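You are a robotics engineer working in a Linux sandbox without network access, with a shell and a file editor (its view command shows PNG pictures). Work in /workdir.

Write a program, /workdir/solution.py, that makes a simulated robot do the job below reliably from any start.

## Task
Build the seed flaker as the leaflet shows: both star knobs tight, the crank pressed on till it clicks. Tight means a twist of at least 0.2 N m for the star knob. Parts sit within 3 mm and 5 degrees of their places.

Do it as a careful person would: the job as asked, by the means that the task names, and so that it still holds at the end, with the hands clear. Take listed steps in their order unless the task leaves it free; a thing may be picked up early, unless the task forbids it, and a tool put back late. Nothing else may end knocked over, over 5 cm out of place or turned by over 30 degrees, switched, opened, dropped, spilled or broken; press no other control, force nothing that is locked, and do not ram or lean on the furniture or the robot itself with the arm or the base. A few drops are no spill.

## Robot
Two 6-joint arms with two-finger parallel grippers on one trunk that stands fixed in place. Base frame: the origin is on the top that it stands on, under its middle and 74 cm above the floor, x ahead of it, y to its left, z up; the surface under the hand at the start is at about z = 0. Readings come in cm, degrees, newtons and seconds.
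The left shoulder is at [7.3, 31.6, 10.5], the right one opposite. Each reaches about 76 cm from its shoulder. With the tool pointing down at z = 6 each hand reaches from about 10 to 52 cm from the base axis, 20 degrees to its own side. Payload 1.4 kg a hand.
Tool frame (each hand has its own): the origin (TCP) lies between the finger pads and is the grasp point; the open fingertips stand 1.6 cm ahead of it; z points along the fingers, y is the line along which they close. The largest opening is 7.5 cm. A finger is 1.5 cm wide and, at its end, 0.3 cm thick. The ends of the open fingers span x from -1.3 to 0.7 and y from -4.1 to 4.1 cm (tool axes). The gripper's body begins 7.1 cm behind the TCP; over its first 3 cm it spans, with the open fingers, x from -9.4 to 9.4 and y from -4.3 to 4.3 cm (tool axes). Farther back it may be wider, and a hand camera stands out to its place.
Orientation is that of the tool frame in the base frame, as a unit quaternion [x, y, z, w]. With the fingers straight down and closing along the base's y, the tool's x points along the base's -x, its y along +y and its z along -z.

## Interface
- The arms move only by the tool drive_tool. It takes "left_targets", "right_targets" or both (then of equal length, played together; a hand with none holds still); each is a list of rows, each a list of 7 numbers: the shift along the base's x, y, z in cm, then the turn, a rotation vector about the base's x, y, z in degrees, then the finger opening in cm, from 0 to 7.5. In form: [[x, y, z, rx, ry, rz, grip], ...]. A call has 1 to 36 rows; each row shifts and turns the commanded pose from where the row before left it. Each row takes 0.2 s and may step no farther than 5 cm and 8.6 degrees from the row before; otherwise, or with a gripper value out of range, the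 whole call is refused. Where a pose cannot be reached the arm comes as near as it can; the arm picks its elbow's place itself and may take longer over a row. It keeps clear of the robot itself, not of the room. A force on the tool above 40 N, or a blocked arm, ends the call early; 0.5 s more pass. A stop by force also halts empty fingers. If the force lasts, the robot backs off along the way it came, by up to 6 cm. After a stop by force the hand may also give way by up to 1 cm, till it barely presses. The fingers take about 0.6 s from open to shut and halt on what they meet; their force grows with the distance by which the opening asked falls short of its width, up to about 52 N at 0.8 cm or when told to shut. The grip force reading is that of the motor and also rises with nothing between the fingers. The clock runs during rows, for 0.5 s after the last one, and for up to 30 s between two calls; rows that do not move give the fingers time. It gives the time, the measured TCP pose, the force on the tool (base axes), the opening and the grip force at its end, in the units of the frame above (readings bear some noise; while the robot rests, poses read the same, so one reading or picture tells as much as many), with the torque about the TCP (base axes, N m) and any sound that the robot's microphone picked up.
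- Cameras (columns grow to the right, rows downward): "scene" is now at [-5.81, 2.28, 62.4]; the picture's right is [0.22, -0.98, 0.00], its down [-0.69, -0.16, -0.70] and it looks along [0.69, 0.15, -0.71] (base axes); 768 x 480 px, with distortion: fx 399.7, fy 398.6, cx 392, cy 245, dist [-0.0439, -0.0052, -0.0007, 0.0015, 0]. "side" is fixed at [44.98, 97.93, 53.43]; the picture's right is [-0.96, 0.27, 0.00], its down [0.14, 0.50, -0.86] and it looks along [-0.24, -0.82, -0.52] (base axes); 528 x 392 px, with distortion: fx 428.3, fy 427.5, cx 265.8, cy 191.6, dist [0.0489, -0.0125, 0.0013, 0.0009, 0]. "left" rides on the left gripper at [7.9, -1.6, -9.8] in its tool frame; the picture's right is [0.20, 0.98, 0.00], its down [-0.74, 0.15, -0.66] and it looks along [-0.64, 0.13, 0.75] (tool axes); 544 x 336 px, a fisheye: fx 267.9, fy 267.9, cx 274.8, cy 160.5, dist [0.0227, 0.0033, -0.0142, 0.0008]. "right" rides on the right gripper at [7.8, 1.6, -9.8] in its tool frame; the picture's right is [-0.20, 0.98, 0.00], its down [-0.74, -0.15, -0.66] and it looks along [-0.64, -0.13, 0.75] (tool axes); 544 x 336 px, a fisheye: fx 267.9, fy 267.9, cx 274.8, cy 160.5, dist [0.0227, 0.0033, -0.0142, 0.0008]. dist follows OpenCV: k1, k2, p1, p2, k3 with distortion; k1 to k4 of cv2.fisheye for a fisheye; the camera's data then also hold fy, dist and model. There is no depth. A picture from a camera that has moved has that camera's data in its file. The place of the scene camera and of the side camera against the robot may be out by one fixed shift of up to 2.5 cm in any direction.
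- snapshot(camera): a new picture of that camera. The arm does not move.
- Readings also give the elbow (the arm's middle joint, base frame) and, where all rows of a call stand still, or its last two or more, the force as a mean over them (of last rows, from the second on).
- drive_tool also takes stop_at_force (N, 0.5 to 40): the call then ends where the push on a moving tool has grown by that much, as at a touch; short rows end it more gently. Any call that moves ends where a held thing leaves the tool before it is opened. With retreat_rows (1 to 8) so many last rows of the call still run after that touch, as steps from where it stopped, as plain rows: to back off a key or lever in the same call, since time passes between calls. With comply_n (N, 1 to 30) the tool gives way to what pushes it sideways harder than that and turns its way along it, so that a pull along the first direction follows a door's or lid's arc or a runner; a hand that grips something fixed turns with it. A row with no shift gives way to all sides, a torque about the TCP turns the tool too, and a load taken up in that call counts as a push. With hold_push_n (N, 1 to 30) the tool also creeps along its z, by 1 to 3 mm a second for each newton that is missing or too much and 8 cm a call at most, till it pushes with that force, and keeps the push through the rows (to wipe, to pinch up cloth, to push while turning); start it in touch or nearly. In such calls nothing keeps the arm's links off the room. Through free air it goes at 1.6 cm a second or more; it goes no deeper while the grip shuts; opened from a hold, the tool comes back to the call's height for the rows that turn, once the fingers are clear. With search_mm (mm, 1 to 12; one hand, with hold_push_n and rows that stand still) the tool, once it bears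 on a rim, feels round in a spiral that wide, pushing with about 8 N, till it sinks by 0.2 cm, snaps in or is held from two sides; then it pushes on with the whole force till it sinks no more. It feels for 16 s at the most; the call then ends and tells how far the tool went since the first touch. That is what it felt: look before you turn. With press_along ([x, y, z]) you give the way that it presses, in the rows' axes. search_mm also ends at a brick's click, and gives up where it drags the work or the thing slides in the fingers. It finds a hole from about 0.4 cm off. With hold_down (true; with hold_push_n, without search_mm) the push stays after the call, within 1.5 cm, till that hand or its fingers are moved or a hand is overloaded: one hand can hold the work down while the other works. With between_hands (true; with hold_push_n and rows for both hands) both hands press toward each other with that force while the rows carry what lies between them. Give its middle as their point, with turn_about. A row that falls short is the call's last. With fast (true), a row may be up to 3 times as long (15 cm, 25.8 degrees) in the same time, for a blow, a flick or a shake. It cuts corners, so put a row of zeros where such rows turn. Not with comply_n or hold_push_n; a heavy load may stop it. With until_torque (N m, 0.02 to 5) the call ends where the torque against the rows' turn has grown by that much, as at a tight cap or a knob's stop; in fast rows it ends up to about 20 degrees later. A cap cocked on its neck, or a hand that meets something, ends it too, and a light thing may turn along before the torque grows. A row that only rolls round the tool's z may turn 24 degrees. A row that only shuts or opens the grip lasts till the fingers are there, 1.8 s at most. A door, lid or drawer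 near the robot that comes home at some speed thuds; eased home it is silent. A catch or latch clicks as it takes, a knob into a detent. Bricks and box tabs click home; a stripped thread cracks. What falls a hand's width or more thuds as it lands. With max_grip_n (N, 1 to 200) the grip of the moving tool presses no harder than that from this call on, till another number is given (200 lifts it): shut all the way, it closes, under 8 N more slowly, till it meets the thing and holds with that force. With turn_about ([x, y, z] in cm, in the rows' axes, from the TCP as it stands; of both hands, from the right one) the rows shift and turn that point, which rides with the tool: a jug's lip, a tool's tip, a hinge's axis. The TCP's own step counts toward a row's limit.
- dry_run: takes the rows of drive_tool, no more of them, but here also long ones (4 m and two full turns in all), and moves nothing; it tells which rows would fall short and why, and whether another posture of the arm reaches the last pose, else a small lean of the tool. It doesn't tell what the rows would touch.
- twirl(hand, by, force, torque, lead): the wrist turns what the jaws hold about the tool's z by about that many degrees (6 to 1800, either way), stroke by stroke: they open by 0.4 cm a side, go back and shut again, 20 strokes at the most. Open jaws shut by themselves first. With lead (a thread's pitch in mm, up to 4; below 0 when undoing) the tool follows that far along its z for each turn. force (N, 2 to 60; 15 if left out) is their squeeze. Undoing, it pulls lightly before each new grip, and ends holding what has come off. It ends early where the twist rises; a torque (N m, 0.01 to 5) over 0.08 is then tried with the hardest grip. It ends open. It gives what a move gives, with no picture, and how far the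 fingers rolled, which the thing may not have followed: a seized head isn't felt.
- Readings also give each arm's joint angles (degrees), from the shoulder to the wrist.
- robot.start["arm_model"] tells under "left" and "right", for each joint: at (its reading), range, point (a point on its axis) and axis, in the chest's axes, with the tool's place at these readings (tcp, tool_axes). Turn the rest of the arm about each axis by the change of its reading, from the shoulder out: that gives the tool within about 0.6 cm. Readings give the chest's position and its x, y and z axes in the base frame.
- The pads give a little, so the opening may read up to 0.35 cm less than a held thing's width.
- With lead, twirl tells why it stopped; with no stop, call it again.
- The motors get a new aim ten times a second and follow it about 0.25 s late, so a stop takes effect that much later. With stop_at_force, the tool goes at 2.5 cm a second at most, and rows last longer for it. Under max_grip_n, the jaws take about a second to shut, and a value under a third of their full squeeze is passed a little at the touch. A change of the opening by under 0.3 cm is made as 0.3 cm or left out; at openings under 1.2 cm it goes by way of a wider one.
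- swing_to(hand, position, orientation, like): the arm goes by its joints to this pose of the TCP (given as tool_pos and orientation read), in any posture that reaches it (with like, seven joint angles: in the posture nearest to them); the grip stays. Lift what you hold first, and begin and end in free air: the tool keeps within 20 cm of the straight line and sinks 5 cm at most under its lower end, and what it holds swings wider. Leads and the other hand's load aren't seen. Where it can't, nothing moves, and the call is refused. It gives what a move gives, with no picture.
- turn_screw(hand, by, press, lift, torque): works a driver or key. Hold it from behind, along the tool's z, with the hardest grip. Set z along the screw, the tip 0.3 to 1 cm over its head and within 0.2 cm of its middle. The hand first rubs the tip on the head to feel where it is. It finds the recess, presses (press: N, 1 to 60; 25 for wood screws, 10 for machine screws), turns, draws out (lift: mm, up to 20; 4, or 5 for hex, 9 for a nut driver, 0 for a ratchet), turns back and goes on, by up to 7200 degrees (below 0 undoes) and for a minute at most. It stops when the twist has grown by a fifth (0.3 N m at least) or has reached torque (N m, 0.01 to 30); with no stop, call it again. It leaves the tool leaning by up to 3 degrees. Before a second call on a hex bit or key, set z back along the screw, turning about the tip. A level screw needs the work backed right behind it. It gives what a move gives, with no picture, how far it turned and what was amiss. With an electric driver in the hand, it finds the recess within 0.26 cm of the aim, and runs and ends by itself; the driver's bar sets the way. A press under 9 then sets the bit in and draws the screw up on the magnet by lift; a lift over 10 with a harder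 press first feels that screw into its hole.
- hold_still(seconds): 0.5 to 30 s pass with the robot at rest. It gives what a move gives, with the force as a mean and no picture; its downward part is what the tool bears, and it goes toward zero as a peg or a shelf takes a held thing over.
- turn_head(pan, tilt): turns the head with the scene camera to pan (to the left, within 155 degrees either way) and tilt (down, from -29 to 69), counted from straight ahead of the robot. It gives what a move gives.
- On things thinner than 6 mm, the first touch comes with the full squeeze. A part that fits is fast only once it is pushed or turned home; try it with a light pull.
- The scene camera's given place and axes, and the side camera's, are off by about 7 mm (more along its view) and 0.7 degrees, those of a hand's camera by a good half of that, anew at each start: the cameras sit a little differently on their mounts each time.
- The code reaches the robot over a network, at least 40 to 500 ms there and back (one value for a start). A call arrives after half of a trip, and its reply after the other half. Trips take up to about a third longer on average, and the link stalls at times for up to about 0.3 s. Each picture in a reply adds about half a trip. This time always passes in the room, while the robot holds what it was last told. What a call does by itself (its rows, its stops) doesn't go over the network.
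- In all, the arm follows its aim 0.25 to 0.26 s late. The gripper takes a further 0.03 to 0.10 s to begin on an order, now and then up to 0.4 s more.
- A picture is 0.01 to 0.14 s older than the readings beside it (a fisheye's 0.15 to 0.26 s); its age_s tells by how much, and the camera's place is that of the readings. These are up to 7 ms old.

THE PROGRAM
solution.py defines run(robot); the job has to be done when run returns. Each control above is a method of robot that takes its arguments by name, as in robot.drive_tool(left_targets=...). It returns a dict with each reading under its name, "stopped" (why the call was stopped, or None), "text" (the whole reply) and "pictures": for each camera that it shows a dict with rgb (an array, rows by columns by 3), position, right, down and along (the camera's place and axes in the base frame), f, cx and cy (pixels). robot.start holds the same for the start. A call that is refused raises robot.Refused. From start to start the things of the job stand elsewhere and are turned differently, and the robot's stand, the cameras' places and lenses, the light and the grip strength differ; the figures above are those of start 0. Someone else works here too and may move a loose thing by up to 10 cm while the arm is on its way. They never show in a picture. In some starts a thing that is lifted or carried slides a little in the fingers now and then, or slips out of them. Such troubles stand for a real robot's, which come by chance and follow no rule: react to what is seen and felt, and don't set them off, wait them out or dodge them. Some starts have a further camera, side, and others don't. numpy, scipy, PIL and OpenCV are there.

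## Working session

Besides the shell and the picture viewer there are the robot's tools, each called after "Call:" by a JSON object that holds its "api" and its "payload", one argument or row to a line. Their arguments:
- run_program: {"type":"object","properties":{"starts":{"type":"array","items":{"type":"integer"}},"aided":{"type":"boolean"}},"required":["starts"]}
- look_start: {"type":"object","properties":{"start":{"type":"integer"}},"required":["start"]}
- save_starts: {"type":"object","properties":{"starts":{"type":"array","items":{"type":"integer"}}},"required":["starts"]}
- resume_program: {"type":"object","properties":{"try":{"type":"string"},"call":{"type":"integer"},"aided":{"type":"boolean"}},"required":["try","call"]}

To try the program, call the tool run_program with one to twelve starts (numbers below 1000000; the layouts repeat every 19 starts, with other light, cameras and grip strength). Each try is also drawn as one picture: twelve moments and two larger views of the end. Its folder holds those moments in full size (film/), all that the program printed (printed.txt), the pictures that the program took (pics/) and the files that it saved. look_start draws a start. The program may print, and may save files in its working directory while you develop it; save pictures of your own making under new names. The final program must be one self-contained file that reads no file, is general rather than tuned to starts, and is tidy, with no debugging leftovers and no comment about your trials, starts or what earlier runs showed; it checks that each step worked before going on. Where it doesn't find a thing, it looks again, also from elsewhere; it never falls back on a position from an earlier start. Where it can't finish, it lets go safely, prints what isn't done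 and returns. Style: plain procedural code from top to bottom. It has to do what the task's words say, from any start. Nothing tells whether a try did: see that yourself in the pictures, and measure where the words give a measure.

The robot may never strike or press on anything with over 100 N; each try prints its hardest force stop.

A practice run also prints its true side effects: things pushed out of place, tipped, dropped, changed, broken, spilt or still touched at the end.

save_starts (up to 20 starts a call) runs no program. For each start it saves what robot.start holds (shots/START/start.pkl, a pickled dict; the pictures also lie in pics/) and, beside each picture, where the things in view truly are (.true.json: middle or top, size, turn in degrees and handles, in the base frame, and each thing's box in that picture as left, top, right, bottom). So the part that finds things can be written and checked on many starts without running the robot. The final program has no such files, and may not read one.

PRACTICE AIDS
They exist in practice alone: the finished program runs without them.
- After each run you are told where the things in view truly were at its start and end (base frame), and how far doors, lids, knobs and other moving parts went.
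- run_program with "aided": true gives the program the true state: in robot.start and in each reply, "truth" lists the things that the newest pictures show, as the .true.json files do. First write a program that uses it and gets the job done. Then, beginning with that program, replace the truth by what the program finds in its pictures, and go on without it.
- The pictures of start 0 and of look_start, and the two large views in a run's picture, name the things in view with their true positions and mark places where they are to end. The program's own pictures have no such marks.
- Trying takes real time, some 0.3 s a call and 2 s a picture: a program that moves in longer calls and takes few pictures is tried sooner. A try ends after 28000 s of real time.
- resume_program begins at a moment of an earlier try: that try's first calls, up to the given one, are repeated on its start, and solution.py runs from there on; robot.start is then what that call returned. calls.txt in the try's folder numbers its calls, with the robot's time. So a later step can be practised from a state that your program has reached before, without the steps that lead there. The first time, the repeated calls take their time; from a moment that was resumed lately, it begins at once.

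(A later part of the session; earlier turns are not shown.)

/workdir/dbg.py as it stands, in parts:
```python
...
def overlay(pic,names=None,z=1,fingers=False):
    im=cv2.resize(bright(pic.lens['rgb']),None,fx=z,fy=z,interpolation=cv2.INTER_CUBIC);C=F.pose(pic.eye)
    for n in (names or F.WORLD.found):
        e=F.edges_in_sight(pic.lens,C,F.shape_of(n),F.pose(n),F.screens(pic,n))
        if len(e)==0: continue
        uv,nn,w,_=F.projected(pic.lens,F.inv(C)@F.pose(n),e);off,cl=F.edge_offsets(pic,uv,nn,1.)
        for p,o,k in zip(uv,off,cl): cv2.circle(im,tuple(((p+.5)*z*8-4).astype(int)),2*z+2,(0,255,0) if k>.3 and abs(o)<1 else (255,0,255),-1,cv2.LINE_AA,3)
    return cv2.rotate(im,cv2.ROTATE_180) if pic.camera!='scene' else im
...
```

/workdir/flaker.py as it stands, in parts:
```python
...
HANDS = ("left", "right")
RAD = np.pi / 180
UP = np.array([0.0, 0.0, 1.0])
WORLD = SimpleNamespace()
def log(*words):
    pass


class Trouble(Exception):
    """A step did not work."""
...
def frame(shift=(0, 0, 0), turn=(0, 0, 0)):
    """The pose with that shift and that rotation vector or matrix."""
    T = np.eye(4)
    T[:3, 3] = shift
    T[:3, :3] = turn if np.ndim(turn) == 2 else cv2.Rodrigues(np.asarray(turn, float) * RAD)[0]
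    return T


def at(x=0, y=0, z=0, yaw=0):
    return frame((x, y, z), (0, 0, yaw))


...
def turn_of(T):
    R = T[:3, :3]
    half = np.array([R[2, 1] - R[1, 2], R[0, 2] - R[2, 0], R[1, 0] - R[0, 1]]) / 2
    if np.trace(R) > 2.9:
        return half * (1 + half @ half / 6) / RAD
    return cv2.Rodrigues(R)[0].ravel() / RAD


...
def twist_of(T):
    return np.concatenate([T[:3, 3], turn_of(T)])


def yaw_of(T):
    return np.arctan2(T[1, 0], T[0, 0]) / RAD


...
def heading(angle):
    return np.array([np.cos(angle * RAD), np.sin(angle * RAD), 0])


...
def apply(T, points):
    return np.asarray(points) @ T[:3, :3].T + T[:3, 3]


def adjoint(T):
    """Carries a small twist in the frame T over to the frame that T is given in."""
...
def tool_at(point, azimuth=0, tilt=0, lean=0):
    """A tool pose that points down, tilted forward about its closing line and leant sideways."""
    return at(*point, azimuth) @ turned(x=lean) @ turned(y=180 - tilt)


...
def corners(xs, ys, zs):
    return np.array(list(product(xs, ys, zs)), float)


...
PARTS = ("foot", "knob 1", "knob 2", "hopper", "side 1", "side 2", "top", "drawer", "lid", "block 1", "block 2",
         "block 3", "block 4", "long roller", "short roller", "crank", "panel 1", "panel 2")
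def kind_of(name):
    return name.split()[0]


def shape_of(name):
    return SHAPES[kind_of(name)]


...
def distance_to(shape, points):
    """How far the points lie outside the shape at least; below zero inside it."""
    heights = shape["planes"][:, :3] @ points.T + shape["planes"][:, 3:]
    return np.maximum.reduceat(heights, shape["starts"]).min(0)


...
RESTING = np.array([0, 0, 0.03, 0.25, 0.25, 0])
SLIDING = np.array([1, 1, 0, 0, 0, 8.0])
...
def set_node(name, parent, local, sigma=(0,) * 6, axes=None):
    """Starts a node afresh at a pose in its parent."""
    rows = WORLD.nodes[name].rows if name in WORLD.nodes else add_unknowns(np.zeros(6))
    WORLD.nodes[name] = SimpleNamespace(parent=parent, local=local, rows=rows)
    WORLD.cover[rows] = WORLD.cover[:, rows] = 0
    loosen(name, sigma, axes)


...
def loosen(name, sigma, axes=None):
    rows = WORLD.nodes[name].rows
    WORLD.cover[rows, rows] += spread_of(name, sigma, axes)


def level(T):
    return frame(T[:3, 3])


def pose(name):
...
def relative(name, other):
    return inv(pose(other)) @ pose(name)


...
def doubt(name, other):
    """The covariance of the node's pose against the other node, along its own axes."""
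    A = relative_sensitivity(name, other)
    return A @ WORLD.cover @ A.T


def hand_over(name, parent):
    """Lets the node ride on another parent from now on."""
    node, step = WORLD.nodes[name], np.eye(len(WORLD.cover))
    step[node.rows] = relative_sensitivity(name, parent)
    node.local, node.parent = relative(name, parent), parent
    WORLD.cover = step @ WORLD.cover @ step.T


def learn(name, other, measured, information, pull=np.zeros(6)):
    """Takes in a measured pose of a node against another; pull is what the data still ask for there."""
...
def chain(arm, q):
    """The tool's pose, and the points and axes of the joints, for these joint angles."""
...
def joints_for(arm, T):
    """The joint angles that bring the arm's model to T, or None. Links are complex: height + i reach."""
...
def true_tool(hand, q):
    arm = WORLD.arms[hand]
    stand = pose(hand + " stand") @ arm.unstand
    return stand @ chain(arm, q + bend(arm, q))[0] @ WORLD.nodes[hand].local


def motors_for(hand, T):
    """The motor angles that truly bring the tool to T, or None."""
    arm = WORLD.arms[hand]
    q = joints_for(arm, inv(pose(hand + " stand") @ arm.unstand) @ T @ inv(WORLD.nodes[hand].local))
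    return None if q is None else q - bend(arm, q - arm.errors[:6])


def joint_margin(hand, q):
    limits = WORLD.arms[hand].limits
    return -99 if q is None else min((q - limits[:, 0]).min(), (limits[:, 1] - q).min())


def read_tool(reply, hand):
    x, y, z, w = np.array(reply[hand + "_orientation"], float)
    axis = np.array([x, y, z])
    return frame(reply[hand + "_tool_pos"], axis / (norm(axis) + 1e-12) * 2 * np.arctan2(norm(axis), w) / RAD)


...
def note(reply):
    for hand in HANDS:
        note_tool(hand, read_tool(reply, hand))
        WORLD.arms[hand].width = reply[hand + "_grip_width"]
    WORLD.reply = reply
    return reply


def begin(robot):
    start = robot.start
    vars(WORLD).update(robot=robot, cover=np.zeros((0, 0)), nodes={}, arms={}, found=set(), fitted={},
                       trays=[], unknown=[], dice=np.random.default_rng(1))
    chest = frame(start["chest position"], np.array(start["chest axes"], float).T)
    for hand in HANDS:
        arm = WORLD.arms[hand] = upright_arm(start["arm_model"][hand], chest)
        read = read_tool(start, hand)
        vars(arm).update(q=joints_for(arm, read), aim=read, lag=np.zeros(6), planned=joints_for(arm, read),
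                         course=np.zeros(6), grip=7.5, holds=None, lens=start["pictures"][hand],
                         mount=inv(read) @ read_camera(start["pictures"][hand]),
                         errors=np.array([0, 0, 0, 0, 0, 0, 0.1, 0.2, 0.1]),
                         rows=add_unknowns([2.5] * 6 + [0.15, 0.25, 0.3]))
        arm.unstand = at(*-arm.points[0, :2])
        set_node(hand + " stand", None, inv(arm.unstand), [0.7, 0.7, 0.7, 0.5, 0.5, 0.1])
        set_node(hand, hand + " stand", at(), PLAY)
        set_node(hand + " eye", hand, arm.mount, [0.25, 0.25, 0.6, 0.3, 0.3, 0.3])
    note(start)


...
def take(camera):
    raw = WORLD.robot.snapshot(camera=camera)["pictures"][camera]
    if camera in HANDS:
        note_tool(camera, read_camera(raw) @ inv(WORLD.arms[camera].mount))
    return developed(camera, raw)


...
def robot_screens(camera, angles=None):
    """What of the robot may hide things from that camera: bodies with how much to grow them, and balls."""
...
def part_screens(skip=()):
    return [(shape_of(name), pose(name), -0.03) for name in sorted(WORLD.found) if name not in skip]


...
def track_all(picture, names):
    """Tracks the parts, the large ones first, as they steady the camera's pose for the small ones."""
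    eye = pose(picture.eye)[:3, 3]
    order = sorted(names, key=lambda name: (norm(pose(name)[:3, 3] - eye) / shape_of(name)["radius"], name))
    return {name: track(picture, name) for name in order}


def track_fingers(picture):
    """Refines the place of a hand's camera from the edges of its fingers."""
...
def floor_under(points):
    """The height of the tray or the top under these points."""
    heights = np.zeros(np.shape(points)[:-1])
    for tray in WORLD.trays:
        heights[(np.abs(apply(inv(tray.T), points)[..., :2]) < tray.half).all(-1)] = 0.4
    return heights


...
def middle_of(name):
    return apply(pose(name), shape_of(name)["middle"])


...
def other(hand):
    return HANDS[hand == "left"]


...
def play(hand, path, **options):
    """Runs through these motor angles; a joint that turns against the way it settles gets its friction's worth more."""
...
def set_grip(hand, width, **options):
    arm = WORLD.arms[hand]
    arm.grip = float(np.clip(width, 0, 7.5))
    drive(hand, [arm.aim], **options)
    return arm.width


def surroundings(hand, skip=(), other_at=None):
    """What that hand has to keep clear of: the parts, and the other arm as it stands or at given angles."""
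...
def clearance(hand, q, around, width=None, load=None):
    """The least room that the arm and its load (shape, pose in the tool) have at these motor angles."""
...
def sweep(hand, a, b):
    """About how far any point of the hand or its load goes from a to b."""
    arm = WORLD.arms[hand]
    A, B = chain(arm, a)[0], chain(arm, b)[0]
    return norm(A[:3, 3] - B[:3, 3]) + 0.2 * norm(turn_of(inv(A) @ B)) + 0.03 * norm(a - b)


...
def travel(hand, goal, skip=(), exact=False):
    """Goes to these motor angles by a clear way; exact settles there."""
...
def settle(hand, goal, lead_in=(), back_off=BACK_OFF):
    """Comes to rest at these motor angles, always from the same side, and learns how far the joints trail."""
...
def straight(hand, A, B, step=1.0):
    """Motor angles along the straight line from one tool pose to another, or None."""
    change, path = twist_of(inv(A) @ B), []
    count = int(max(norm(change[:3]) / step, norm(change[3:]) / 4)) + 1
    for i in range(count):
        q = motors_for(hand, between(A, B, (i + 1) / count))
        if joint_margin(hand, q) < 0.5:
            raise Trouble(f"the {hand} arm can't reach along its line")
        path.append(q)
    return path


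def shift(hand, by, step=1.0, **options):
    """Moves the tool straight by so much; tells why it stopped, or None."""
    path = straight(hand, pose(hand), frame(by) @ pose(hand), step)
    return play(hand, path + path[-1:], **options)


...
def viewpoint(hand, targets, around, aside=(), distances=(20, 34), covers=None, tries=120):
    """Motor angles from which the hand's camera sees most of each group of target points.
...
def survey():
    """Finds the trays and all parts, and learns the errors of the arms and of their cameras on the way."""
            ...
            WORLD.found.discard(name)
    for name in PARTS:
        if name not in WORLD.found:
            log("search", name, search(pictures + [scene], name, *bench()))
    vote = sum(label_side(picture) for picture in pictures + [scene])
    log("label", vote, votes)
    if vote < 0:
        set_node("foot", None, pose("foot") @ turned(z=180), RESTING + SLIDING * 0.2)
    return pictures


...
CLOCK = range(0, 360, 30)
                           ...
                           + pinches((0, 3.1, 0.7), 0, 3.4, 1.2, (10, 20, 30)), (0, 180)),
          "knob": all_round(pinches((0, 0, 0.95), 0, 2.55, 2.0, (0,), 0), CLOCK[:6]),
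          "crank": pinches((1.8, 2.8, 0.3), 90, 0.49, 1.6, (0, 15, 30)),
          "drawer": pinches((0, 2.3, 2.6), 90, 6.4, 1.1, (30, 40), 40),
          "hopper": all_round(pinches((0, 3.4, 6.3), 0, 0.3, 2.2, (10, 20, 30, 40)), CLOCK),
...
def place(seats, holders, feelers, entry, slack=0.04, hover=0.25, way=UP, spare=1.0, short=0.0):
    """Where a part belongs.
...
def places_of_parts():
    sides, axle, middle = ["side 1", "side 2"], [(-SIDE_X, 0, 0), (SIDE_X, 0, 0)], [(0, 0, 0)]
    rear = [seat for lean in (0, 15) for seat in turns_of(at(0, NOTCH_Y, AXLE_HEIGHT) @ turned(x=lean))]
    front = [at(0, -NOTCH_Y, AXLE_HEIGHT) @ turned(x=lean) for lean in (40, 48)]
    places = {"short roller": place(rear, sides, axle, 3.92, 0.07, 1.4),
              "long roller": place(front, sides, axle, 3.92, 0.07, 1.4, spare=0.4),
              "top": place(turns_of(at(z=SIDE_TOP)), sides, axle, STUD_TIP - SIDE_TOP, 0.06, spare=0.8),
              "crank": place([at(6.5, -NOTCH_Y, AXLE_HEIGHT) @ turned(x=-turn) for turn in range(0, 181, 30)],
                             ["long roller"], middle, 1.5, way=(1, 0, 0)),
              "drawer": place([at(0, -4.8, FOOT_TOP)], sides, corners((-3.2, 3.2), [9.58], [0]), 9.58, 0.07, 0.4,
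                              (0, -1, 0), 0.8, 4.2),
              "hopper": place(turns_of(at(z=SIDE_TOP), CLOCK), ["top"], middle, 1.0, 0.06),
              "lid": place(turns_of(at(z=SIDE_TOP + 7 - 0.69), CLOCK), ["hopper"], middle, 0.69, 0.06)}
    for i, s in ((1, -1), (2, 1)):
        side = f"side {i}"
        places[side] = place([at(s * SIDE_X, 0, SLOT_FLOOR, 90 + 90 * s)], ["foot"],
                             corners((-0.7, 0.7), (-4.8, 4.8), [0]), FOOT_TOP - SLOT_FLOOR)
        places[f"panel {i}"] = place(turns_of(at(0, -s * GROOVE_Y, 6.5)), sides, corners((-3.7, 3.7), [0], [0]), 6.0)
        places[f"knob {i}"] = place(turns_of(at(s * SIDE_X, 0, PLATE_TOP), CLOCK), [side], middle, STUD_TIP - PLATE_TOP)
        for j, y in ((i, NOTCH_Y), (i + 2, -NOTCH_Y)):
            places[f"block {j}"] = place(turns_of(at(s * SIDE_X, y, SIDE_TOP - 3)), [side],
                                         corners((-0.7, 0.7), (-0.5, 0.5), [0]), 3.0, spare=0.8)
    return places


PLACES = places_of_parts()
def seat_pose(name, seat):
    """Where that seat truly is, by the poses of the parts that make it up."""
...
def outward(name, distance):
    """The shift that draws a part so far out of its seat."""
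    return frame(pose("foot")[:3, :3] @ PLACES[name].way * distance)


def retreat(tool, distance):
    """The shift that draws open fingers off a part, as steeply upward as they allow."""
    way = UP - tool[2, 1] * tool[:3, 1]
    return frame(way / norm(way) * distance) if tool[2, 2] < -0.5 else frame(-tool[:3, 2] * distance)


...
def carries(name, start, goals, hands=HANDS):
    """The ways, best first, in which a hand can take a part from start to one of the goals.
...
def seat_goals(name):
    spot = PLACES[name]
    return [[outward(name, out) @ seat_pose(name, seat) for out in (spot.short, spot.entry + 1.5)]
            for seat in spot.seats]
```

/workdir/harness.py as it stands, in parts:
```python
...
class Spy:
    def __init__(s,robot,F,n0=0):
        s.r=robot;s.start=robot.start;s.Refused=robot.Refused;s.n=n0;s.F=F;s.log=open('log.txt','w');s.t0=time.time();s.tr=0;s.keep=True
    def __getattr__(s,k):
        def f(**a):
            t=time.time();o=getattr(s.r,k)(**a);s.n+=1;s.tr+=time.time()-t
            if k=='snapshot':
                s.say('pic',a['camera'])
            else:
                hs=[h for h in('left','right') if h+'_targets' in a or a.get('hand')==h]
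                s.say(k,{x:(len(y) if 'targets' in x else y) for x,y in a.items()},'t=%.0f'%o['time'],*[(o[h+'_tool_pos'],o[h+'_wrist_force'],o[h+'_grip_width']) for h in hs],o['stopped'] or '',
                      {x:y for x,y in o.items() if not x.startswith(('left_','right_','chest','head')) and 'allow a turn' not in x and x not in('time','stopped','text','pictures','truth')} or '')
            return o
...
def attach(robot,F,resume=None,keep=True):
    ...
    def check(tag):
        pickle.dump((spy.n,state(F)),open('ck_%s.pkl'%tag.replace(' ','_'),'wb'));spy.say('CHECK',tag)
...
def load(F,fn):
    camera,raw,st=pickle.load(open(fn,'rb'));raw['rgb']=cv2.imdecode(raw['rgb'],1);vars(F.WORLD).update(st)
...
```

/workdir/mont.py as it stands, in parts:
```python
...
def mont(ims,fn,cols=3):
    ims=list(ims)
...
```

```bash
cd /workdir; python3 - <<'E'
p='src/70_places.py';s=open(p).read()
s=s.replace('for lean in (40, 48)]','for lean in (25, 32)]').replace('place(front, sides, axle, 3.92, 0.07, 1.4, spare=0.4)','place(front, sides, axle, 3.92, 0.07, 1.4, spare=0.45, short=0.75)')
s=s.replace('6.4, 1.1, (30, 40), 40)','6.4, 1.1, (35, 45), 40)').replace('2.55, 2.0, (0,), 0), CLOCK[:6])','2.55, 2.0, (0, 3, 6, 9), -30), CLOCK[:6])')
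open(p,'w').write(s)
p='src/30_state.py';s=open(p).read()
s=s.replace('found=set(), fitted={},','found=set(), seats={},').replace('trays=[], unknown=[],','trays=[], racks=[], unknown=[],')
open(p,'w').write(s)
p='src/60_looking.py';s=open(p).read()
s=s.replace('''    return pictures
''','''    WORLD.racks = [middle_of(name) for name in WORLD.found if kind_of(name) in ("side", "panel", "long", "short", "top")]
    return pictures
''')
open(p,'w').write(s)
E
cat > src/80_handling.py <<'E'
# ---------------------------------------------------------------------------------------- handling

def must(stopped, doing):
    if stopped:
        raise Trouble(f"the arm was stopped while {doing}: {stopped}")


def glance(hand, names):
    picture = take(hand)
    track_fingers(picture)
    return track_all(picture, names)


def move_to(hand, tool):
    """Settles the tool at a pose, by a planned way unless it is close by."""
    goal = motors_for(hand, tool)
    if joint_margin(hand, goal) < 0.3:
        raise Trouble(f"the {hand} arm can't reach")
    if sweep(hand, WORLD.arms[hand].q, goal) < 2.5:
        settle(hand, goal)
    else:
        travel(hand, goal, exact=True)


def go_straight(hand, tool, step=0.8, **options):
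    """Moves the tool along a line and eases it in; tells why it stopped, or None."""
    path = [WORLD.arms[hand].q] + straight(hand, pose(hand), tool, step)
    return play(hand, path[1:-1] + [path[-1] + (path[-2] - path[-1]) * share for share in (0.5, 0.2, 0.06, 0, 0)], **options)


def pick(hand, name, grasp):
    """Takes the part and lifts it a little."""
    arm, shape = WORLD.arms[hand], shape_of(name)
    arm.grip = min(7.5, grasp.width + grasp.spare + 1.5)
    height = apply(pose(name), shape["points"])[:, 2].max() - (pose(name) @ grasp.T)[2, 3] + 2.8
    for _ in range(4):
        move_to(hand, at(z=height) @ pose(name) @ grasp.T)
        if not glance(hand, [name])[name]:
            WORLD.found.discard(name)
            raise Trouble(f"the {name} isn't where it was")
        error = twist_of(inv(at(z=height) @ pose(name) @ grasp.T) @ pose(hand))
        log("over", name, error)
        if norm(error / (0.4, 0.2, 0.4, 3, 3, 2)) < 1:
            break
    arm.grip = min(7.5, grasp.width + grasp.spare)
    must(go_straight(hand, pose(name) @ grasp.T), f"reaching for the {name}")
    error = twist_of(inv(pose(name) @ grasp.T) @ pose(hand))
    width = set_grip(hand, 0)
    log("at", name, error, width)
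    if not grasp.width - 0.6 < width < grasp.width + 0.4:
        raise Trouble(f"the fingers didn't close well on the {name}")
    pads = pose(hand) @ at(z=1)
    hand_over(name, hand)
    loosen(name, (0.1, 0.3, 0.1, 2, 1.5, 2.5), pads)
    across = adjoint(inv(grasp.T @ at(z=1)))
    learn(name, hand, inv(grasp.T), across.T @ np.diag([0, 150, 0, 2, 0, 2.0]) @ across)
    arm.holds = name
    must(shift(hand, 2.5 * UP), f"lifting the {name}")


def let_go(hand, name, parent, spare):
    arm = WORLD.arms[hand]
    set_grip(hand, arm.width + spare + 0.15)
    hand_over(name, parent)
    arm.holds = None
    loosen(name, (0.08, 0.08, 0.1, 1, 1, 1))
    path = straight(hand, pose(hand), retreat(pose(hand), 3.2) @ pose(hand), 0.7)
    must(play(hand, path), f"leaving the {name}")


def set_down(hand, name, spot):
    """Stands the part on the top at that pose."""
    move_to(hand, at(z=1.5) @ spot @ inv(relative(name, hand)))
    glance(hand, [name])
    move_to(hand, at(z=0.8) @ spot @ inv(relative(name, hand)))
    must(go_straight(hand, at(z=-0.4) @ spot @ inv(relative(name, hand))), f"setting down the {name}")
    log("set down", name, twist_of(inv(spot) @ pose(name)))
    rest = at(*(pose(name) @ inv(spot) @ level(spot))[:2, 3], spot[2, 3], yaw_of(pose(name) @ inv(spot))) @ frame(turn=spot[:3, :3])
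    let_go(hand, name, None, 1.5)
    set_node(name, None, rest, RESTING + SLIDING * 0.25, level(rest))


def free_spots(name, near):
    """Poses in which the part could stand free on the top or in a tray, those nearest to near first."""
    shape, rest = shape_of(name), shape_of(name)["rests"][-1]
    radius = norm(apply(rest, shape["points"])[:, :2] - apply(rest, shape["middle"])[:2], axis=1).max()
    rim = np.array([heading(angle) for angle in CLOCK]) * (radius + 1)
    points = corners(np.arange(14, 44, 2), np.arange(-30, 50, 2), [0])
    for point in sorted(points, key=lambda point: norm(point[:2] - near)):
        floors = floor_under(np.vstack([point + rim, point + rim * 0.5]))
        if (np.ptp(floors) == 0 and all(norm(rack[:2] - point[:2]) > radius + 4.5 for rack in WORLD.racks)
                and all(distance_to(shape_of(part), apply(inv(pose(part)), [point + UP * 1.5]))[0] > radius + 2.5
                        for part in WORLD.found - {name})):
            yield [at(*point[:2], floors[0], yaw) @ rest @ frame(-shape["middle"] * (1, 1, 0))
                   for yaw in (range(0, 360, 45) if shape["period"] else [0])]


def fetch(name, goals, near=(22, 0)):
    """Takes the part so that it can go to one of the goals, after changing grip on the top if need be."""
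    for _ in range(3):
        for hand, grasp, i in carries(name, pose(name), goals):
            pick(hand, name, grasp)
            return hand, i
        for spots, _ in zip(free_spots(name, near), range(12)):
            spots = [spot for spot in spots if any(carries(name, spot, goals))]
            way = next(carries(name, pose(name), [[spot, at(z=3) @ spot] for spot in spots]), None)
            if way:
                pick(way[0], name, way[1])
                set_down(way[0], name, spots[way[2]])
                break
        else:
            break
    raise Trouble(f"no hand can bring the {name} to its place")


def watch(hand, name, seat, aside):
    """Moves the other hand to where its camera sees the held part and its place."""
    spot, observer = PLACES[name], other(hand)
    hold, shape = inv(relative(name, hand)), shape_of(name)
    stages = [motors_for(hand, outward(name, out) @ seat_pose(name, seat) @ hold) for out in (spot.short, spot.entry + 1.5)]
    mouth = apply(outward(name, spot.entry) @ seat_pose(name, seat), spot.feelers)
    groups = []
    for part in [name] + spot.holders:
        points = apply(pose(part), shape_of(part)["edges"][:, :3])
        groups.append(points[np.argsort(norm(points[:, None] - mouth, axis=2).min(1))[:80:2]])
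    _, bodies, balls = robot_screens(observer)
    covers = bodies + part_screens(), balls
    q = viewpoint(observer, groups, surroundings(observer, other_at=[WORLD.arms[hand].q] + [q for q in stages if q is not None]),
                  aside, (15, 28), covers)
    if q is not None and norm(q - WORLD.arms[observer].q) > 1:
        WORLD.arms[observer].grip = 7.5
        travel(observer, q)
    aside.append(pose(observer + " eye")[:3, 3])


def site_parts(name):
    return {"foot", *PLACES[name].holders, name} | ({"side 1", "side 2", "top"} & set(WORLD.seats))


def entry_stroke(hand, name, seat):
    """The motor angles at which the held part just meets its place, and the turn of one joint per cm of going in."""
    spot = PLACES[name]
    target = outward(name, spot.entry) @ seat_pose(name, seat)
    q = motors_for(hand, target @ inv(relative(name, hand)))
    if q is None:
        raise Trouble(f"the {hand} arm can't reach")
    _, points, axes = chain(WORLD.arms[hand], q + WORLD.arms[hand].errors[:6])
    speeds = np.cross(axes, apply(target, spot.feelers.mean(0)) - points)[:4] * RAD
    inward = speeds @ outward(name, -1)[:3, 3]
    joint = np.argmax(np.abs(inward) / norm(speeds, axis=1) + 0.1 * np.abs(inward))
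    return q, np.eye(6)[joint] / inward[joint]


def offsets(hand, name, seat, q):
    """How far the feelers would be out of the seat at these motor angles, and how far aside."""
    spot, back = PLACES[name], inv(pose("foot"))
    errors = (apply(back @ true_tool(hand, q) @ relative(name, hand), spot.feelers)
              - apply(back @ seat_pose(name, seat), spot.feelers))
    out = errors @ spot.way
    return out.mean(), errors - out[:, None] * spot.way


def line_up(hand, name, seat):
    """Settles just before the place until one stroke would take the part in; gives that stroke."""
    spot, arm = PLACES[name], WORLD.arms[hand]
    for attempt in range(8):
        q, stroke = entry_stroke(hand, name, seat)
        settle(hand, q - stroke * spot.hover)
        if attempt == 0:
            for camera in HANDS:
                log(glance(camera, site_parts(name)))
        out, _ = offsets(hand, name, seat, arm.q)
        _, aside = offsets(hand, name, seat, arm.q + stroke * (out - spot.entry))
        log("line", name, "%.2f" % (out - spot.entry), aside.mean(0) * 10, "%.2f" % (np.abs(aside).max() * 10), arm.q - q + stroke * spot.hover)
        if np.abs(aside).max() < spot.slack * (0.8 + 0.1 * attempt):
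            break
    return stroke * (out - spot.entry + 0.7)


def put(hand, name, seat):
    """Puts the held part into its seat and lets go."""
    spot, arm, aside = PLACES[name], WORLD.arms[hand], []
    move_to(hand, outward(name, spot.entry + 1.5) @ seat_pose(name, seat) @ inv(relative(name, hand)))
    log(glance(hand, site_parts(name)))
    for attempt in range(6):
        watch(hand, name, seat, aside)
        log(glance(other(hand), site_parts(name)))
        if attempt == 0:
            watch(hand, name, seat, aside)
        stroke = line_up(hand, name, seat)
        start = arm.planned.copy()
        must(play(hand, [start + stroke * share for share in (0.2, 0.4, 0.6, 0.8, 1, 1)]), f"putting in the {name}")
        out, across = offsets(hand, name, seat, arm.q)
        log("entered", name, "%.2f" % (spot.entry - out), across.mean(0) * 10, np.sqrt(np.diag(doubt(name, spot.holders[0]))) * 10)
        if spot.entry - out > 0.3:
            break
        log(glance(other(hand), site_parts(name)))
        must(shift(hand, outward(name, 1.2)[:3, 3]), f"lifting the {name}")
        loosen(name, (0.04, 0.04, 0.04, 0.5, 0.5, 0.5))
    else:
        raise Trouble(f"the {name} doesn't go in")
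    goal = outward(name, spot.short or -0.4) @ seat_pose(name, seat) @ inv(relative(name, hand))
    must(go_straight(hand, goal, 0.5), f"putting in the {name}")
    out, across = offsets(hand, name, seat, arm.q)
    log("home", name, "%.2f" % out, across.mean(0) * 10)
    let_go(hand, name, "foot", spot.spare)
    set_node(name, "foot", inv(pose("foot")) @ seat_pose(name, seat), (0.05, 0.05, 0.03, 0.3, 0.3, 0.5))
    WORLD.seats[name] = seat
    loosen("foot", SLIDING * 0.03)
    for camera in HANDS:
        log(glance(camera, site_parts(name)))
    log("seated", name, twist_of(inv(seat) @ relative(name, "foot")))


def site_pose():
    """Where the foot is to stand: near the right tray, and well within the reach of the left arm."""
    base = WORLD.arms["left"].points[0] * (1, 1, 0)
    for angle in range(-40, 20):
        site = at(*(base + 28 * heading(angle)), angle - 54)
        if not floor_under(apply(site, corners(np.linspace(-9.5, 9.5, 6), np.linspace(-8.5, 8.5, 6), [0]))).any():
            return site
    raise Trouble("there is no room between the trays")


def move_foot():
    site = site_pose()
    hand, _ = fetch("foot", [[site, at(z=3) @ site]], site[:2, 3])
    set_down(hand, "foot", site)
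    log(glance(hand, ["foot"]))
    WORLD.seats["foot"] = at()


def fit(name):
    hand, i = fetch(name, seat_goals(name))
    put(hand, name, PLACES[name].seats[i])
E
python3 build.py
cat > solution.py <<'E'
import sys;sys.path.insert(0,'/workdir')
import harness,flaker as F,dbg,time
from flaker import *
def run(robot):
    r=harness.attach(robot,F);begin(r)
    P=survey();r.check('survey')
    dbg.mont([dbg.overlay(p)[80:] for p in P],'survey.png',3)
    print('; '.join(n+(' %.1f,%.1f/%.0f'%(*pose(n)[:2,3],yaw_of(pose(n))) if n in WORLD.found else ' NONE') for n in PARTS),time.time()-r.t0,r.tr)
    move_foot();r.check('foot')
    fit('side 1');r.check('side 1')
E
python3 plan_test.py "[(0,28,-28,-54),(17,28,-6,-54),(6,28,-20,-54)]"
```

```text
0 28 -28 -54 sid:l t20 m24|sid:l t20 m22|sho:l t20 m30|lon:l t20 m38|blo:l t20 m19|blo:l t20 m16|blo:l t20 m17|blo:l t20 m15|pan:l t20 m5|pan:l t30 m12|top:l t20 m18|kno*:l t9 m9|kno*:l t9 m8|cra*:l t0 m11|dra:l t45 m27|hop:r t40 m22|lid:l t40 m27
17 28 -6 -54 sid:l t30 m32|sid:l t20 m22|sho:l t10 m24|lon:l t20 m38|blo:l t20 m19|blo:l t20 m16|blo:l t20 m17|blo:l t20 m15|pan:l t40 m14|pan:l t40 m16|top:l t20 m17|kno:l t9 m9|kno*:l t9 m8|cra:l t0 m10|dra:l t45 m27|hop*:l t30 m19|lid:l t30 m16
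6 28 -20 -54 sid:l t10 m16|sid:l t10 m14|sho:l t10 m24|lon:l t20 m38|blo:l t20 m19|blo:l t20 m16|blo:l t20 m17|blo:l t20 m15|pan:l t20 m5|pan:l t30 m12|top:l t20 m18|kno:l t9 m9|kno*:l t9 m8|cra:r t30 m25|dra:l t45 m27|hop:l t40 m29|lid:l t30 m16
```

Call:
{"api": "run_program", "payload": {
  "starts": [0]
}}

```text
start 0: the program crashed; ended at 127 s after 35 calls; force stops 0; side effects: none; picture: runs/011_start0/film.png
truly, at the start (base frame, cm): flaker foot middle [40.7, 20.4, 1.3], turned 85.0 degrees; flaker side middle [44.5, 45.5, 7.0], turned -90.0 degrees; guard panel middle [42.0, 55.2, 3.4], turned -90.0 degrees; bearing block middle [33.0, 44.0, 1.9], turned -90.0 degrees; bearing block middle [27.0, 44.0, 1.9], turned -90.0 degrees; flaker side middle [44.5, 39.0, 7.0], turned 90.0 degrees; guard panel middle [47.5, 55.2, 3.4], turned -90.0 degrees; bearing block middle [33.0, 38.2, 1.9], turned -90.0 degrees; bearing block middle [27.0, 38.2, 1.9], turned -90.0 degrees; long roller middle [26.5, -4.4, 2.0], turned 0.0 degrees; short roller middle [33.2, -3.0, 2.0], turned 0.0 degrees; flaker top middle [30.5, 54.5, 1.9], turned -90.0 degrees; seed hopper middle [49.7, -21.7, 3.9], turned -171.0 degrees; hopper lid middle [34.8, -22.0, 2.1], turned -90.0 degrees; flake drawer middle [44.4, -11.0, 2.2], turned -90.0 degrees; star knob middle [26.0, -17.5, 1.2], turned -90.0 degrees
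truly, at the end (base frame, cm): flaker foot middle [25.7, 16.8, 1.3], turned 43.0 degrees; flaker side middle [44.5, 45.5, 7.0], turned -90.0 degrees; guard panel middle [42.0, 55.2, 3.4], turned -90.0 degrees; bearing block middle [33.0, 44.0, 1.9], turned -90.0 degrees; bearing block middle [27.0, 44.0, 1.9], turned -90.0 degrees; flaker side middle [44.5, 39.0, 7.0], turned 90.0 degrees; guard panel middle [47.5, 55.2, 3.4], turned -90.0 degrees; bearing block middle [33.0, 38.2, 1.9], turned -90.0 degrees; bearing block middle [27.0, 38.2, 1.9], turned -90.0 degrees; long roller middle [26.5, -4.4, 2.0], turned 0.0 degrees; short roller middle [33.2, -3.0, 2.0], turned 0.0 degrees; flaker top middle [30.5, 54.5, 1.9], turned -90.0 degrees; seed hopper middle [49.7, -21.7, 3.9], turned -171.0 degrees; hopper lid middle [34.8, -22.0, 2.1], turned -90.0 degrees; flake drawer middle [44.4, -11.0, 2.2], turned -90.0 degrees; star knob middle [26.0, -17.5, 1.2], turned -90.0 degrees
foot 42.0,20.4/86; knob 1 27.6,-17.9/-0; knob 2 27.7,-24.5/-0; hopper 51.6,-22.0/-0; side 1 45.6,39.2/91; side 2 45.5,45.7/-90; top 31.4,54.6/91; drawer 42.4,-11.2/-90; lid 36.6,-22.4/-0; block 1 28.0,38.2/89; block 2 28.0,44.0/88; block 3 34.1,38.3/91; block 4 34.0,44.1/90; long roller 27.2,-3.3/-89; short roller 33.9,-3.2/91; crank 42.0,2.4/-90; panel 1 43.0,55.5/91; panel 2 48.5,55.5/91 137.06250715255737 37.598029375076294
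Traceback (most recent call last):
  File "solution.py", line 9, in run
    move_foot();r.check('foot')
    ~~~~~~~~~^^
  File "/workdir/flaker.py", line 1789, in move_foot
    hand, _ = fetch("foot", [[site, at(z=3) @ site]], site[:2, 3])
              ~~~~~^^^^^^^^^^^^^^^^^^^^^^^^^^^^^^^^^^^^^^^^^^^^^^^
  File "/workdir/flaker.py", line 1664, in fetch
    pick(hand, name, grasp)
    ~~~~^^^^^^^^^^^^^^^^^^^
  File "/workdir/flaker.py", line 1599, in pick
    move_to(hand, at(z=height) @ pose(name) @ grasp.T)
    ~~~~~~~^^^^^^^^^^^^^^^^^^^^^^^^^^^^^^^^^^^^^^^^^^^
  File "/workdir/flaker.py", line 1584, in move_to
    travel(hand, goal, exact=True)
    ~~~~~~^^^^^^^^^^^^^^^^^^^^^^^^
  File "/workdir/flaker.py", line 1284, in travel
    return settle(hand, goal, path)
  File "/workdir/flaker.py", line 1295, in settle
    raise Trouble(f"the {hand} arm was stopped on its way: {stopped}")
flaker.Trouble: the right arm was stopped on its way: right hand out of reach, approached as far as the arm can
```

```bash
cd /workdir; sed -n '/CHECK survey/,$p' runs/011_start0/log.txt | cut -c1-330
```

```text
20 CHECK survey
21 drive_tool {'left_targets': 36} t=101 ([43.73, 22.79, 10.66], [3.1, -0.4, 0.8], 7.5)  
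22 drive_tool {'left_targets': 11} t=104 ([40.95, 19.98, 5.78], [0.1, 0.4, 0.6], 7.5)  
23 pic left
23     foot  q0.88 c0.77 s13 a39 
23 over foot [-0.25 -0.18 -0.18 -0.59 -0.58  0.15]
24 drive_tool {'left_targets': 9} t=107 ([40.62, 20.25, 5.43], [0.3, -1.0, 1.3], 7.5)  
25 pic left
25     foot  q0.87 c0.74 s3 a39 
25 over foot [ 0.14  0.04  0.07 -0.21  0.4   0.1 ]
26 drive_tool {'left_targets': 7} t=109 ([40.68, 20.22, 3.09], [0.4, 0.0, 1.3], 7.5)  
27 drive_tool {'left_targets': 1} t=111 ([40.68, 20.21, 3.04], [1.6, -1.7, 2.4], 6.52)  
27 at foot [ 0.03  0.02  0.03  0.19 -0.   -0.12] 6.52
28 drive_tool {'left_targets': 4} t=112 ([40.57, 20.22, 3.19], [-5.2, 1.5, -17.5], 6.52)  
29 drive_tool {'left_targets': 17} t=116 ([27.37, 15.23, 3.25], [-1.4, -3.2, -10.4], 6.52)  
30 pic left
30     foot  q0.86 c0.83 s1 a37 
31 drive_tool {'left_targets': 9} t=119 ([25.82, 16.65, 3.28], [-3.3, -2.4, -14.3], 6.52)  
32 drive_tool {'left_targets': 6} t=121 ([25.97, 16.6, 3.25], [-5.3, -3.0, -4.8], 6.52)  
32 set down foot [-0.19  1.21  0.22  2.41  0.27 -1.25]
33 drive_tool {'left_targets': 1} t=122 ([26.63, 16.39, 3.56], [-1.6, 0.5, -1.9], 7.5)  
34 drive_tool {'left_targets': 5} t=124 ([26.85, 16.49, 8.57], [-0.8, -0.6, -2.4], 7.5)  
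35 drive_tool {'right_targets': 26} t=126 ([37.2, 3.3, 15.69], [-4.6, -4.0, -3.6], 7.5)  {'right hand out of reach, approached as far as the arm can': 'row 11 (row 11: the arm would meet the other arm; short by 2.0 cm and 2.0 degrees)'}
```

View /workdir/runs/011_start0/film.png

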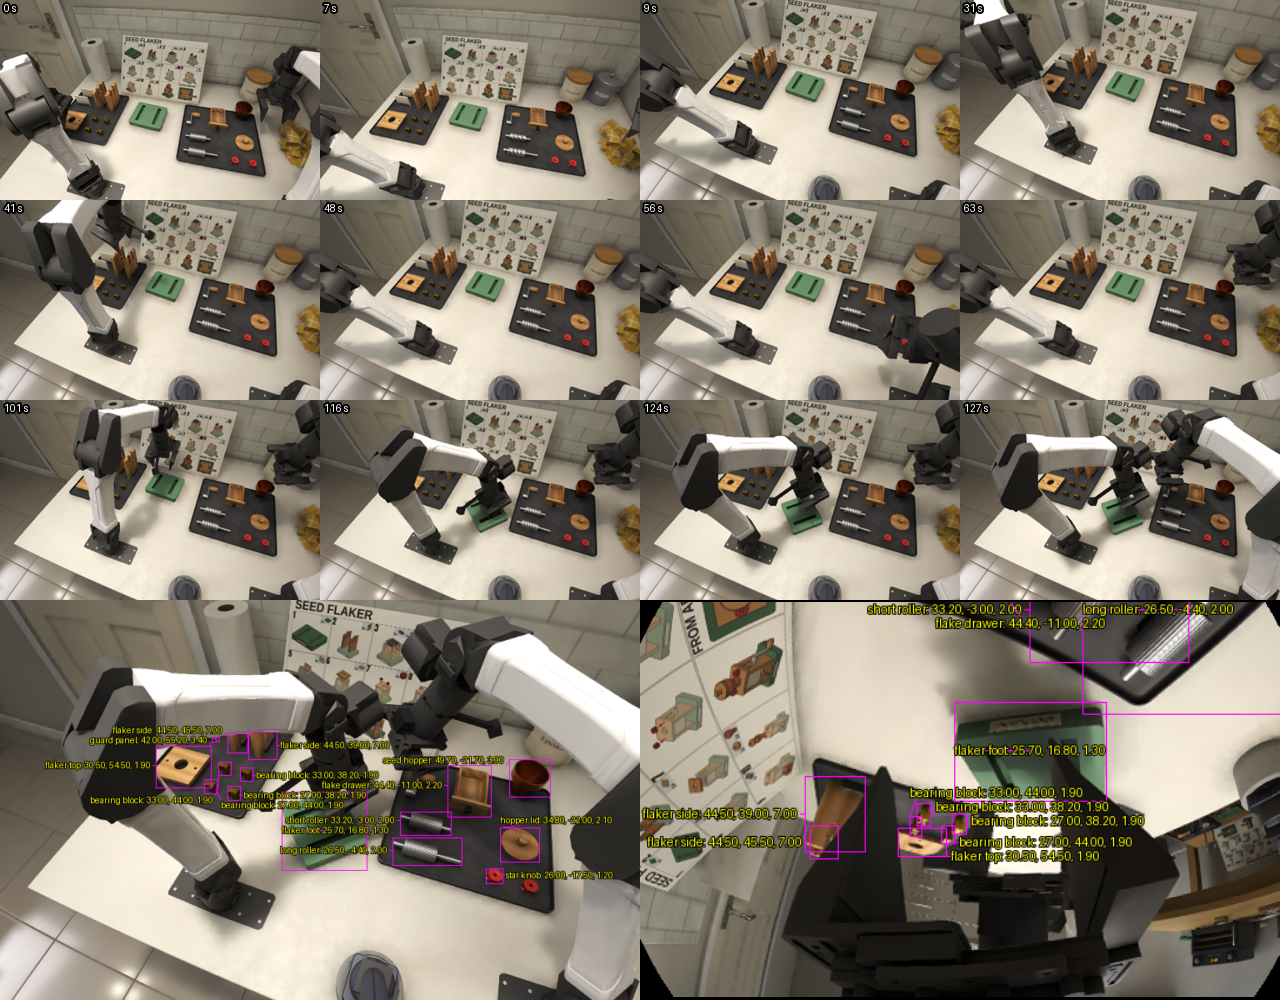

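```bash
cd /workdir; python3 - <<'E'
p='harness.py';s=open(p).read()
s=s.replace('''            if k=='snapshot':''','''            if k=='drive_tool':
                W=s.F.WORLD;s.rec.append((s.n,{h:(s.F.joints_for(W.arms[h],W.arms[h].aim),s.F.joints_for(W.arms[h],s.F.read_tool(o,h)),W.arms[h].holds,o[h+'_wrist_force'],o[h+'_wrist_torque']) for h in('left','right') if h+'_targets' in a},sys._getframe(3).f_code.co_name));pickle.dump(s.rec,open('rec.pkl','wb'))
            if k=='dry_run': pass
            elif k=='snapshot':''').replace('s.keep=True','s.rec=[]')
open(p,'w').write(s)
E
cat > solution.py <<'E'
import sys;sys.path.insert(0,'/workdir')
import harness,flaker as F,dbg,time,pickle
from flaker import *
def run(robot):
    r=harness.attach(robot,F,resume='/workdir/runs/011_start0/ck_survey.pkl');note(robot.start)
    for h in HANDS: WORLD.arms[h].aim=read_tool(robot.start,h)
    rng=np.random.default_rng(0);out=[];arm=WORLD.arms['right'];WORLD.found=set()
    for k,T in enumerate([tool_at((28,17,14),0,20),tool_at((30,17,17),-80,30),tool_at((30,17,17),40,0)]):
        travel('left',motors_for('left',T));ar=surroundings('right');n=0
        while n<45:
            G=tool_at(rng.uniform((10,-5,5),(48,25,28)),rng.uniform(-20,150),rng.uniform(20,90),rng.uniform(-20,20))
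            q=joints_for(arm,G)
            if joint_margin('right',q)<5: continue
            c=clearance('right',q,ar)
            if not -1<c<3.99 or clearance('right',q,surroundings('right',other_at=[]))<3.99: continue
            A=read_tool(WORLD.reply,'right');row=[*(G[:3,3]-A[:3,3]),*turn_of(G[:3,:3]@A[:3,:3].T),7.5]
            o=r.dry_run(right_targets=[[float(x) for x in row]]);n+=1
            out.append((WORLD.arms['left'].q,q,c,o['text']))
    pickle.dump(out,open('dry.pkl','wb'))
E
```

```text
(no output)
```

Call:
{"api": "resume_program", "payload": {
  "try": "011_start0",
  "call": 34
}}

```text
start 0: the program ran to its end; ended at 156 s after 138 calls; force stops 0; side effects: none; picture: runs/012_start0/film.png
truly, at the start (base frame, cm): flaker foot middle [40.7, 20.4, 1.3], turned 85.0 degrees; flaker side middle [44.5, 45.5, 7.0], turned -90.0 degrees; guard panel middle [42.0, 55.2, 3.4], turned -90.0 degrees; bearing block middle [33.0, 44.0, 1.9], turned -90.0 degrees; bearing block middle [27.0, 44.0, 1.9], turned -90.0 degrees; flaker side middle [44.5, 39.0, 7.0], turned 90.0 degrees; guard panel middle [47.5, 55.2, 3.4], turned -90.0 degrees; bearing block middle [33.0, 38.2, 1.9], turned -90.0 degrees; bearing block middle [27.0, 38.2, 1.9], turned -90.0 degrees; long roller middle [26.5, -4.4, 2.0], turned 0.0 degrees; short roller middle [33.2, -3.0, 2.0], turned 0.0 degrees; flaker top middle [30.5, 54.5, 1.9], turned -90.0 degrees; seed hopper middle [49.7, -21.7, 3.9], turned -171.0 degrees; hopper lid middle [34.8, -22.0, 2.1], turned -90.0 degrees; flake drawer middle [44.4, -11.0, 2.2], turned -90.0 degrees; star knob middle [26.0, -17.5, 1.2], turned -90.0 degrees
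truly, at the end (base frame, cm): flaker foot middle [25.7, 16.8, 1.3], turned 43.0 degrees; flaker side middle [44.5, 45.5, 7.0], turned -90.0 degrees; guard panel middle [42.0, 55.2, 3.4], turned -90.0 degrees; bearing block middle [33.0, 44.0, 1.9], turned -90.0 degrees; bearing block middle [27.0, 44.0, 1.9], turned -90.0 degrees; flaker side middle [44.5, 39.0, 7.0], turned 90.0 degrees; guard panel middle [47.5, 55.2, 3.4], turned -90.0 degrees; bearing block middle [33.0, 38.2, 1.9], turned -90.0 degrees; bearing block middle [27.0, 38.2, 1.9], turned -90.0 degrees; long roller middle [26.5, -4.4, 2.0], turned 0.0 degrees; short roller middle [33.2, -3.0, 2.0], turned 0.0 degrees; flaker top middle [30.5, 54.5, 1.9], turned -90.0 degrees; seed hopper middle [49.7, -21.7, 3.9], turned -171.0 degrees; hopper lid middle [34.8, -22.0, 2.1], turned -90.0 degrees; flake drawer middle [44.4, -11.0, 2.2], turned -90.0 degrees; star knob middle [26.0, -17.5, 1.2], turned -90.0 degrees
```

```bash
cd /workdir; cat > t8.py <<'E'
import harness,flaker as F,numpy as np,pickle,dbg
from flaker import *
p=harness.load(F,'runs/011_start0/st/0030.pkl')
D=pickle.load(open('runs/012_start0/dry.pkl','rb'))
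print(set(d[3][:150] for d in D[:8]))
print([(round(float(c),1),int('other arm' in t)) for _,_,c,t in sorted(D,key=lambda d:d[2])])
E
python3 t8.py
```

```text
{'every row is in reach'}
[(-0.9, 0), (-0.9, 1), (-0.8, 0), (-0.8, 0), (-0.8, 0), (-0.8, 0), (-0.7, 0), (-0.7, 0), (-0.7, 0), (-0.7, 0), (-0.6, 0), (-0.5, 0), (-0.5, 0), (-0.5, 0), (-0.5, 0), (-0.5, 0), (-0.4, 0), (-0.3, 0), (-0.3, 0), (-0.3, 0), (-0.3, 0), (-0.2, 0), (-0.2, 0), (-0.2, 0), (-0.2, 1), (-0.1, 0), (-0.0, 0), (0.1, 0), (0.1, 0), (0.1, 0), (0.2, 0), (0.2, 0), (0.3, 0), (0.3, 0), (0.3, 0), (0.4, 0), (0.4, 0), (0.4, 0), (0.4, 0), (0.4, 0), (0.5, 0), (0.5, 0), (0.5, 0), (0.5, 0), (0.5, 1), (0.6, 0), (0.6, 0), (0.6, 0), (0.6, 0), (0.6, 0), (0.6, 0), (0.6, 0), (0.7, 0), (0.7, 0), (0.9, 0), (0.9, 0), (1.0, 0), (1.0, 0), (1.0, 0), (1.1, 0), (1.1, 0), (1.1, 0), (1.1, 0), (1.1, 1), (1.1, 0), (1.1, 0), (1.1, 0), (1.2, 0), (1.2, 0), (1.2, 0), (1.2, 0), (1.2, 0), (1.2, 0), (1.2, 0), (1.2, 0), (1.3, 0), (1.3, 0), (1.3, 0), (1.3, 0), (1.3, 0), (1.3, 0), (1.3, 0), (1.3, 0), (1.4, 1), (1.4, 0), (1.4, 0), (1.4, 0), (1.4, 0), (1.5, 0), (1.6, 0), (1.6, 0), (1.6, 0), (1.6, 0), (1.6, 0), (1.6, 0), (1.7, 0), (1.7, 0), (1.9, 0), (1.9, 0), (1.9, 0), (1.9, 0), (1.9, 0), (1.9, 0), (2.0, 0), (2.0, 0), (2.0, 0), (2.0, 0), (2.1, 0), (2.1, 0), (2.2, 0), (2.3, 0), (2.3, 0), (2.3, 0), (2.4, 0), (2.4, 0), (2.6, 0), (2.6, 0), (2.6, 0), (2.6, 0), (2.6, 0), (2.6, 0), (2.6, 0), (2.7, 0), (2.7, 0), (2.7, 0), (2.7, 0), (2.7, 0), (2.8, 0), (2.9, 0), (2.9, 0), (2.9, 0), (3.1, 0), (3.2, 0), (3.4, 0), (3.5, 0)]
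```

```bash
cd /workdir; cat >> t8.py <<'E'
print(set(d[3][:250] for d in D))
L,R=WORLD.arms['left'],WORLD.arms['right']
for ql,q,c,t in D:
    if 'other arm' in t:
        A=chain(L,ql)[0];B=chain(R,q)[0];T=inv(A)@B
        print(round(c,1),A[:3,3],B[:3,3],B[:3,2],B[:3,0])
        pa=np.array([(x,y,z) for x in range(-10,11,2) for y in(-4,0,4) for z in range(-16,2,2)],float)
        for n,(X,Y) in (('inL',(A,B)),('inR',(B,A))):
            print('  ',n,'tcp',apply(inv(X)@Y,[0,0,0]),'cam',apply(inv(X)@Y,[7.9,0,-9.8]),'W',apply(inv(X)@Y,[-4.4,0,-16.6]))
E
python3 t8.py | tail -n +3
```

```text
{'right hand would fall short: row 1 (row 1: the arm would meet the other arm; short by 0.3 cm and 0.0 degrees; no clear posture reaches the last pose from here; it does with the tool turned by [2.0, 10.0, 11.0] degrees about the base axes)', 'right hand would fall short: row 1 (row 1: joint 4 at its end (1 is at the shoulder); short by 24.4 cm and 66.0 degrees; another posture of the arm reaches the last pose)', 'right hand would fall short: row 1 (row 1: joint 4 at its end (1 is at the shoulder); short by 26.9 cm and 47.0 degrees; another posture of the arm reaches the last pose)', 'right hand would fall short: row 1 (row 1: the arm would meet the other arm; short by 0.6 cm and 1.0 degrees; no clear posture reaches the last pose from here; it does with the tool turned by [8.0, -8.0, -10.0] degrees about the base axes)', 'right hand would fall short: row 1 (row 1: the arm would meet the other arm; short by 0.7 cm and 2.0 degrees; no clear posture reaches the last pose from here; it does with the tool turned by [3.0, 13.0, 6.0] degrees about the base axes)', 'right hand would fall short: row 1 (row 1: the arm would meet the other arm; short by 0.7 cm and 3.0 degrees; no clear posture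 reaches the last pose from here; it does with the tool turned by [5.0, 14.0, 1.0] degrees about the base axes)', 'right hand would fall short: row 1 (row 1: the arm would meet the other arm; short by 3.4 cm and 8.0 degrees; no clear posture reaches the last pose from here; it does with the tool turned by [-2.0, 5.0, 14.0] degrees about the base axes)', 'right hand would fall short: row 1 (row 1: joint 4 at its end (1 is at the shoulder); short by 22.3 cm and 44.0 degrees; another posture of the arm reaches the last pose)', 'every row is in reach', 'right hand would fall short: row 1 (row 1: joint 4 at its end (1 is at the shoulder); short by 25.3 cm and 40.0 degrees; another posture of the arm reaches the last pose)'}
-0.9 [27.05 16.72 14.95] [35.53 17.81  7.53] [-0.    0.76 -0.65] [-0.1  -0.65 -0.75]
   inL tcp [-4.35  1.01 10.41] cam [ -4.53 -11.52   9.26] W [-11.47  -7.91  -2.42]
   inR tcp [-4.    8.96 -5.66] cam [-6.96 20.71 -9.06] W [-15.84  13.51 -17.24]
1.4 [27.05 16.72 14.95] [38.73  8.06 27.6 ] [ 0.64  0.74 -0.19] [ 0.14 -0.35 -0.92]
   inL tcp [-16.46  -7.58  -6.56] cam [ -9.95 -18.09  -4.21] W [ -9.98 -18.35 -18.26]
   inR tcp [ 6.99 17.91  1.26] cam [ 0.36 24.75 -6.97] W [-8.78 14.35 -4.54]
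0.5 [27.05 16.72 14.95] [27.85  4.78 21.89] [-0.23  0.66 -0.72] [ 0.54 -0.52 -0.66]
   inL tcp [ -4.38 -11.54  -6.26] cam [-11.62 -21.8   -5.37] W [-12.52 -19.37 -19.19]
   inR tcp [-2.13 -4.13 13.03] cam [-11.91   3.71  11.87] W [-14.58  -5.1    1.25]
-0.2 [29.01 16.89 17.63] [27.26  5.75  9.48] [ 0.42  0.28 -0.86] [-0.78 -0.37 -0.5 ]
   inL tcp [-5.81 -4.01 11.99] cam [-12.14 -14.5    9.11] W [-16.02  -6.31  -1.63]
   inR tcp [-9.56  9.6  -3.18] cam [-14.61  20.98  -5.02] W [-17.59  14.98 -17.37]
1.1 [28.81 17.3  17.27] [38.76  2.94  8.6 ] [ 0.69 -0.19 -0.7 ] [-0.65  0.27 -0.71]
   inL tcp [  1.41 -17.58   8.33] cam [ 8.41 -7.27  6.51] W [  5.59 -10.68  -6.83]
   inR tcp [  4.16  10.85 -15.66] cam [  0.91   4.04 -25.74] W [ -9.02  13.98 -26.22]
```

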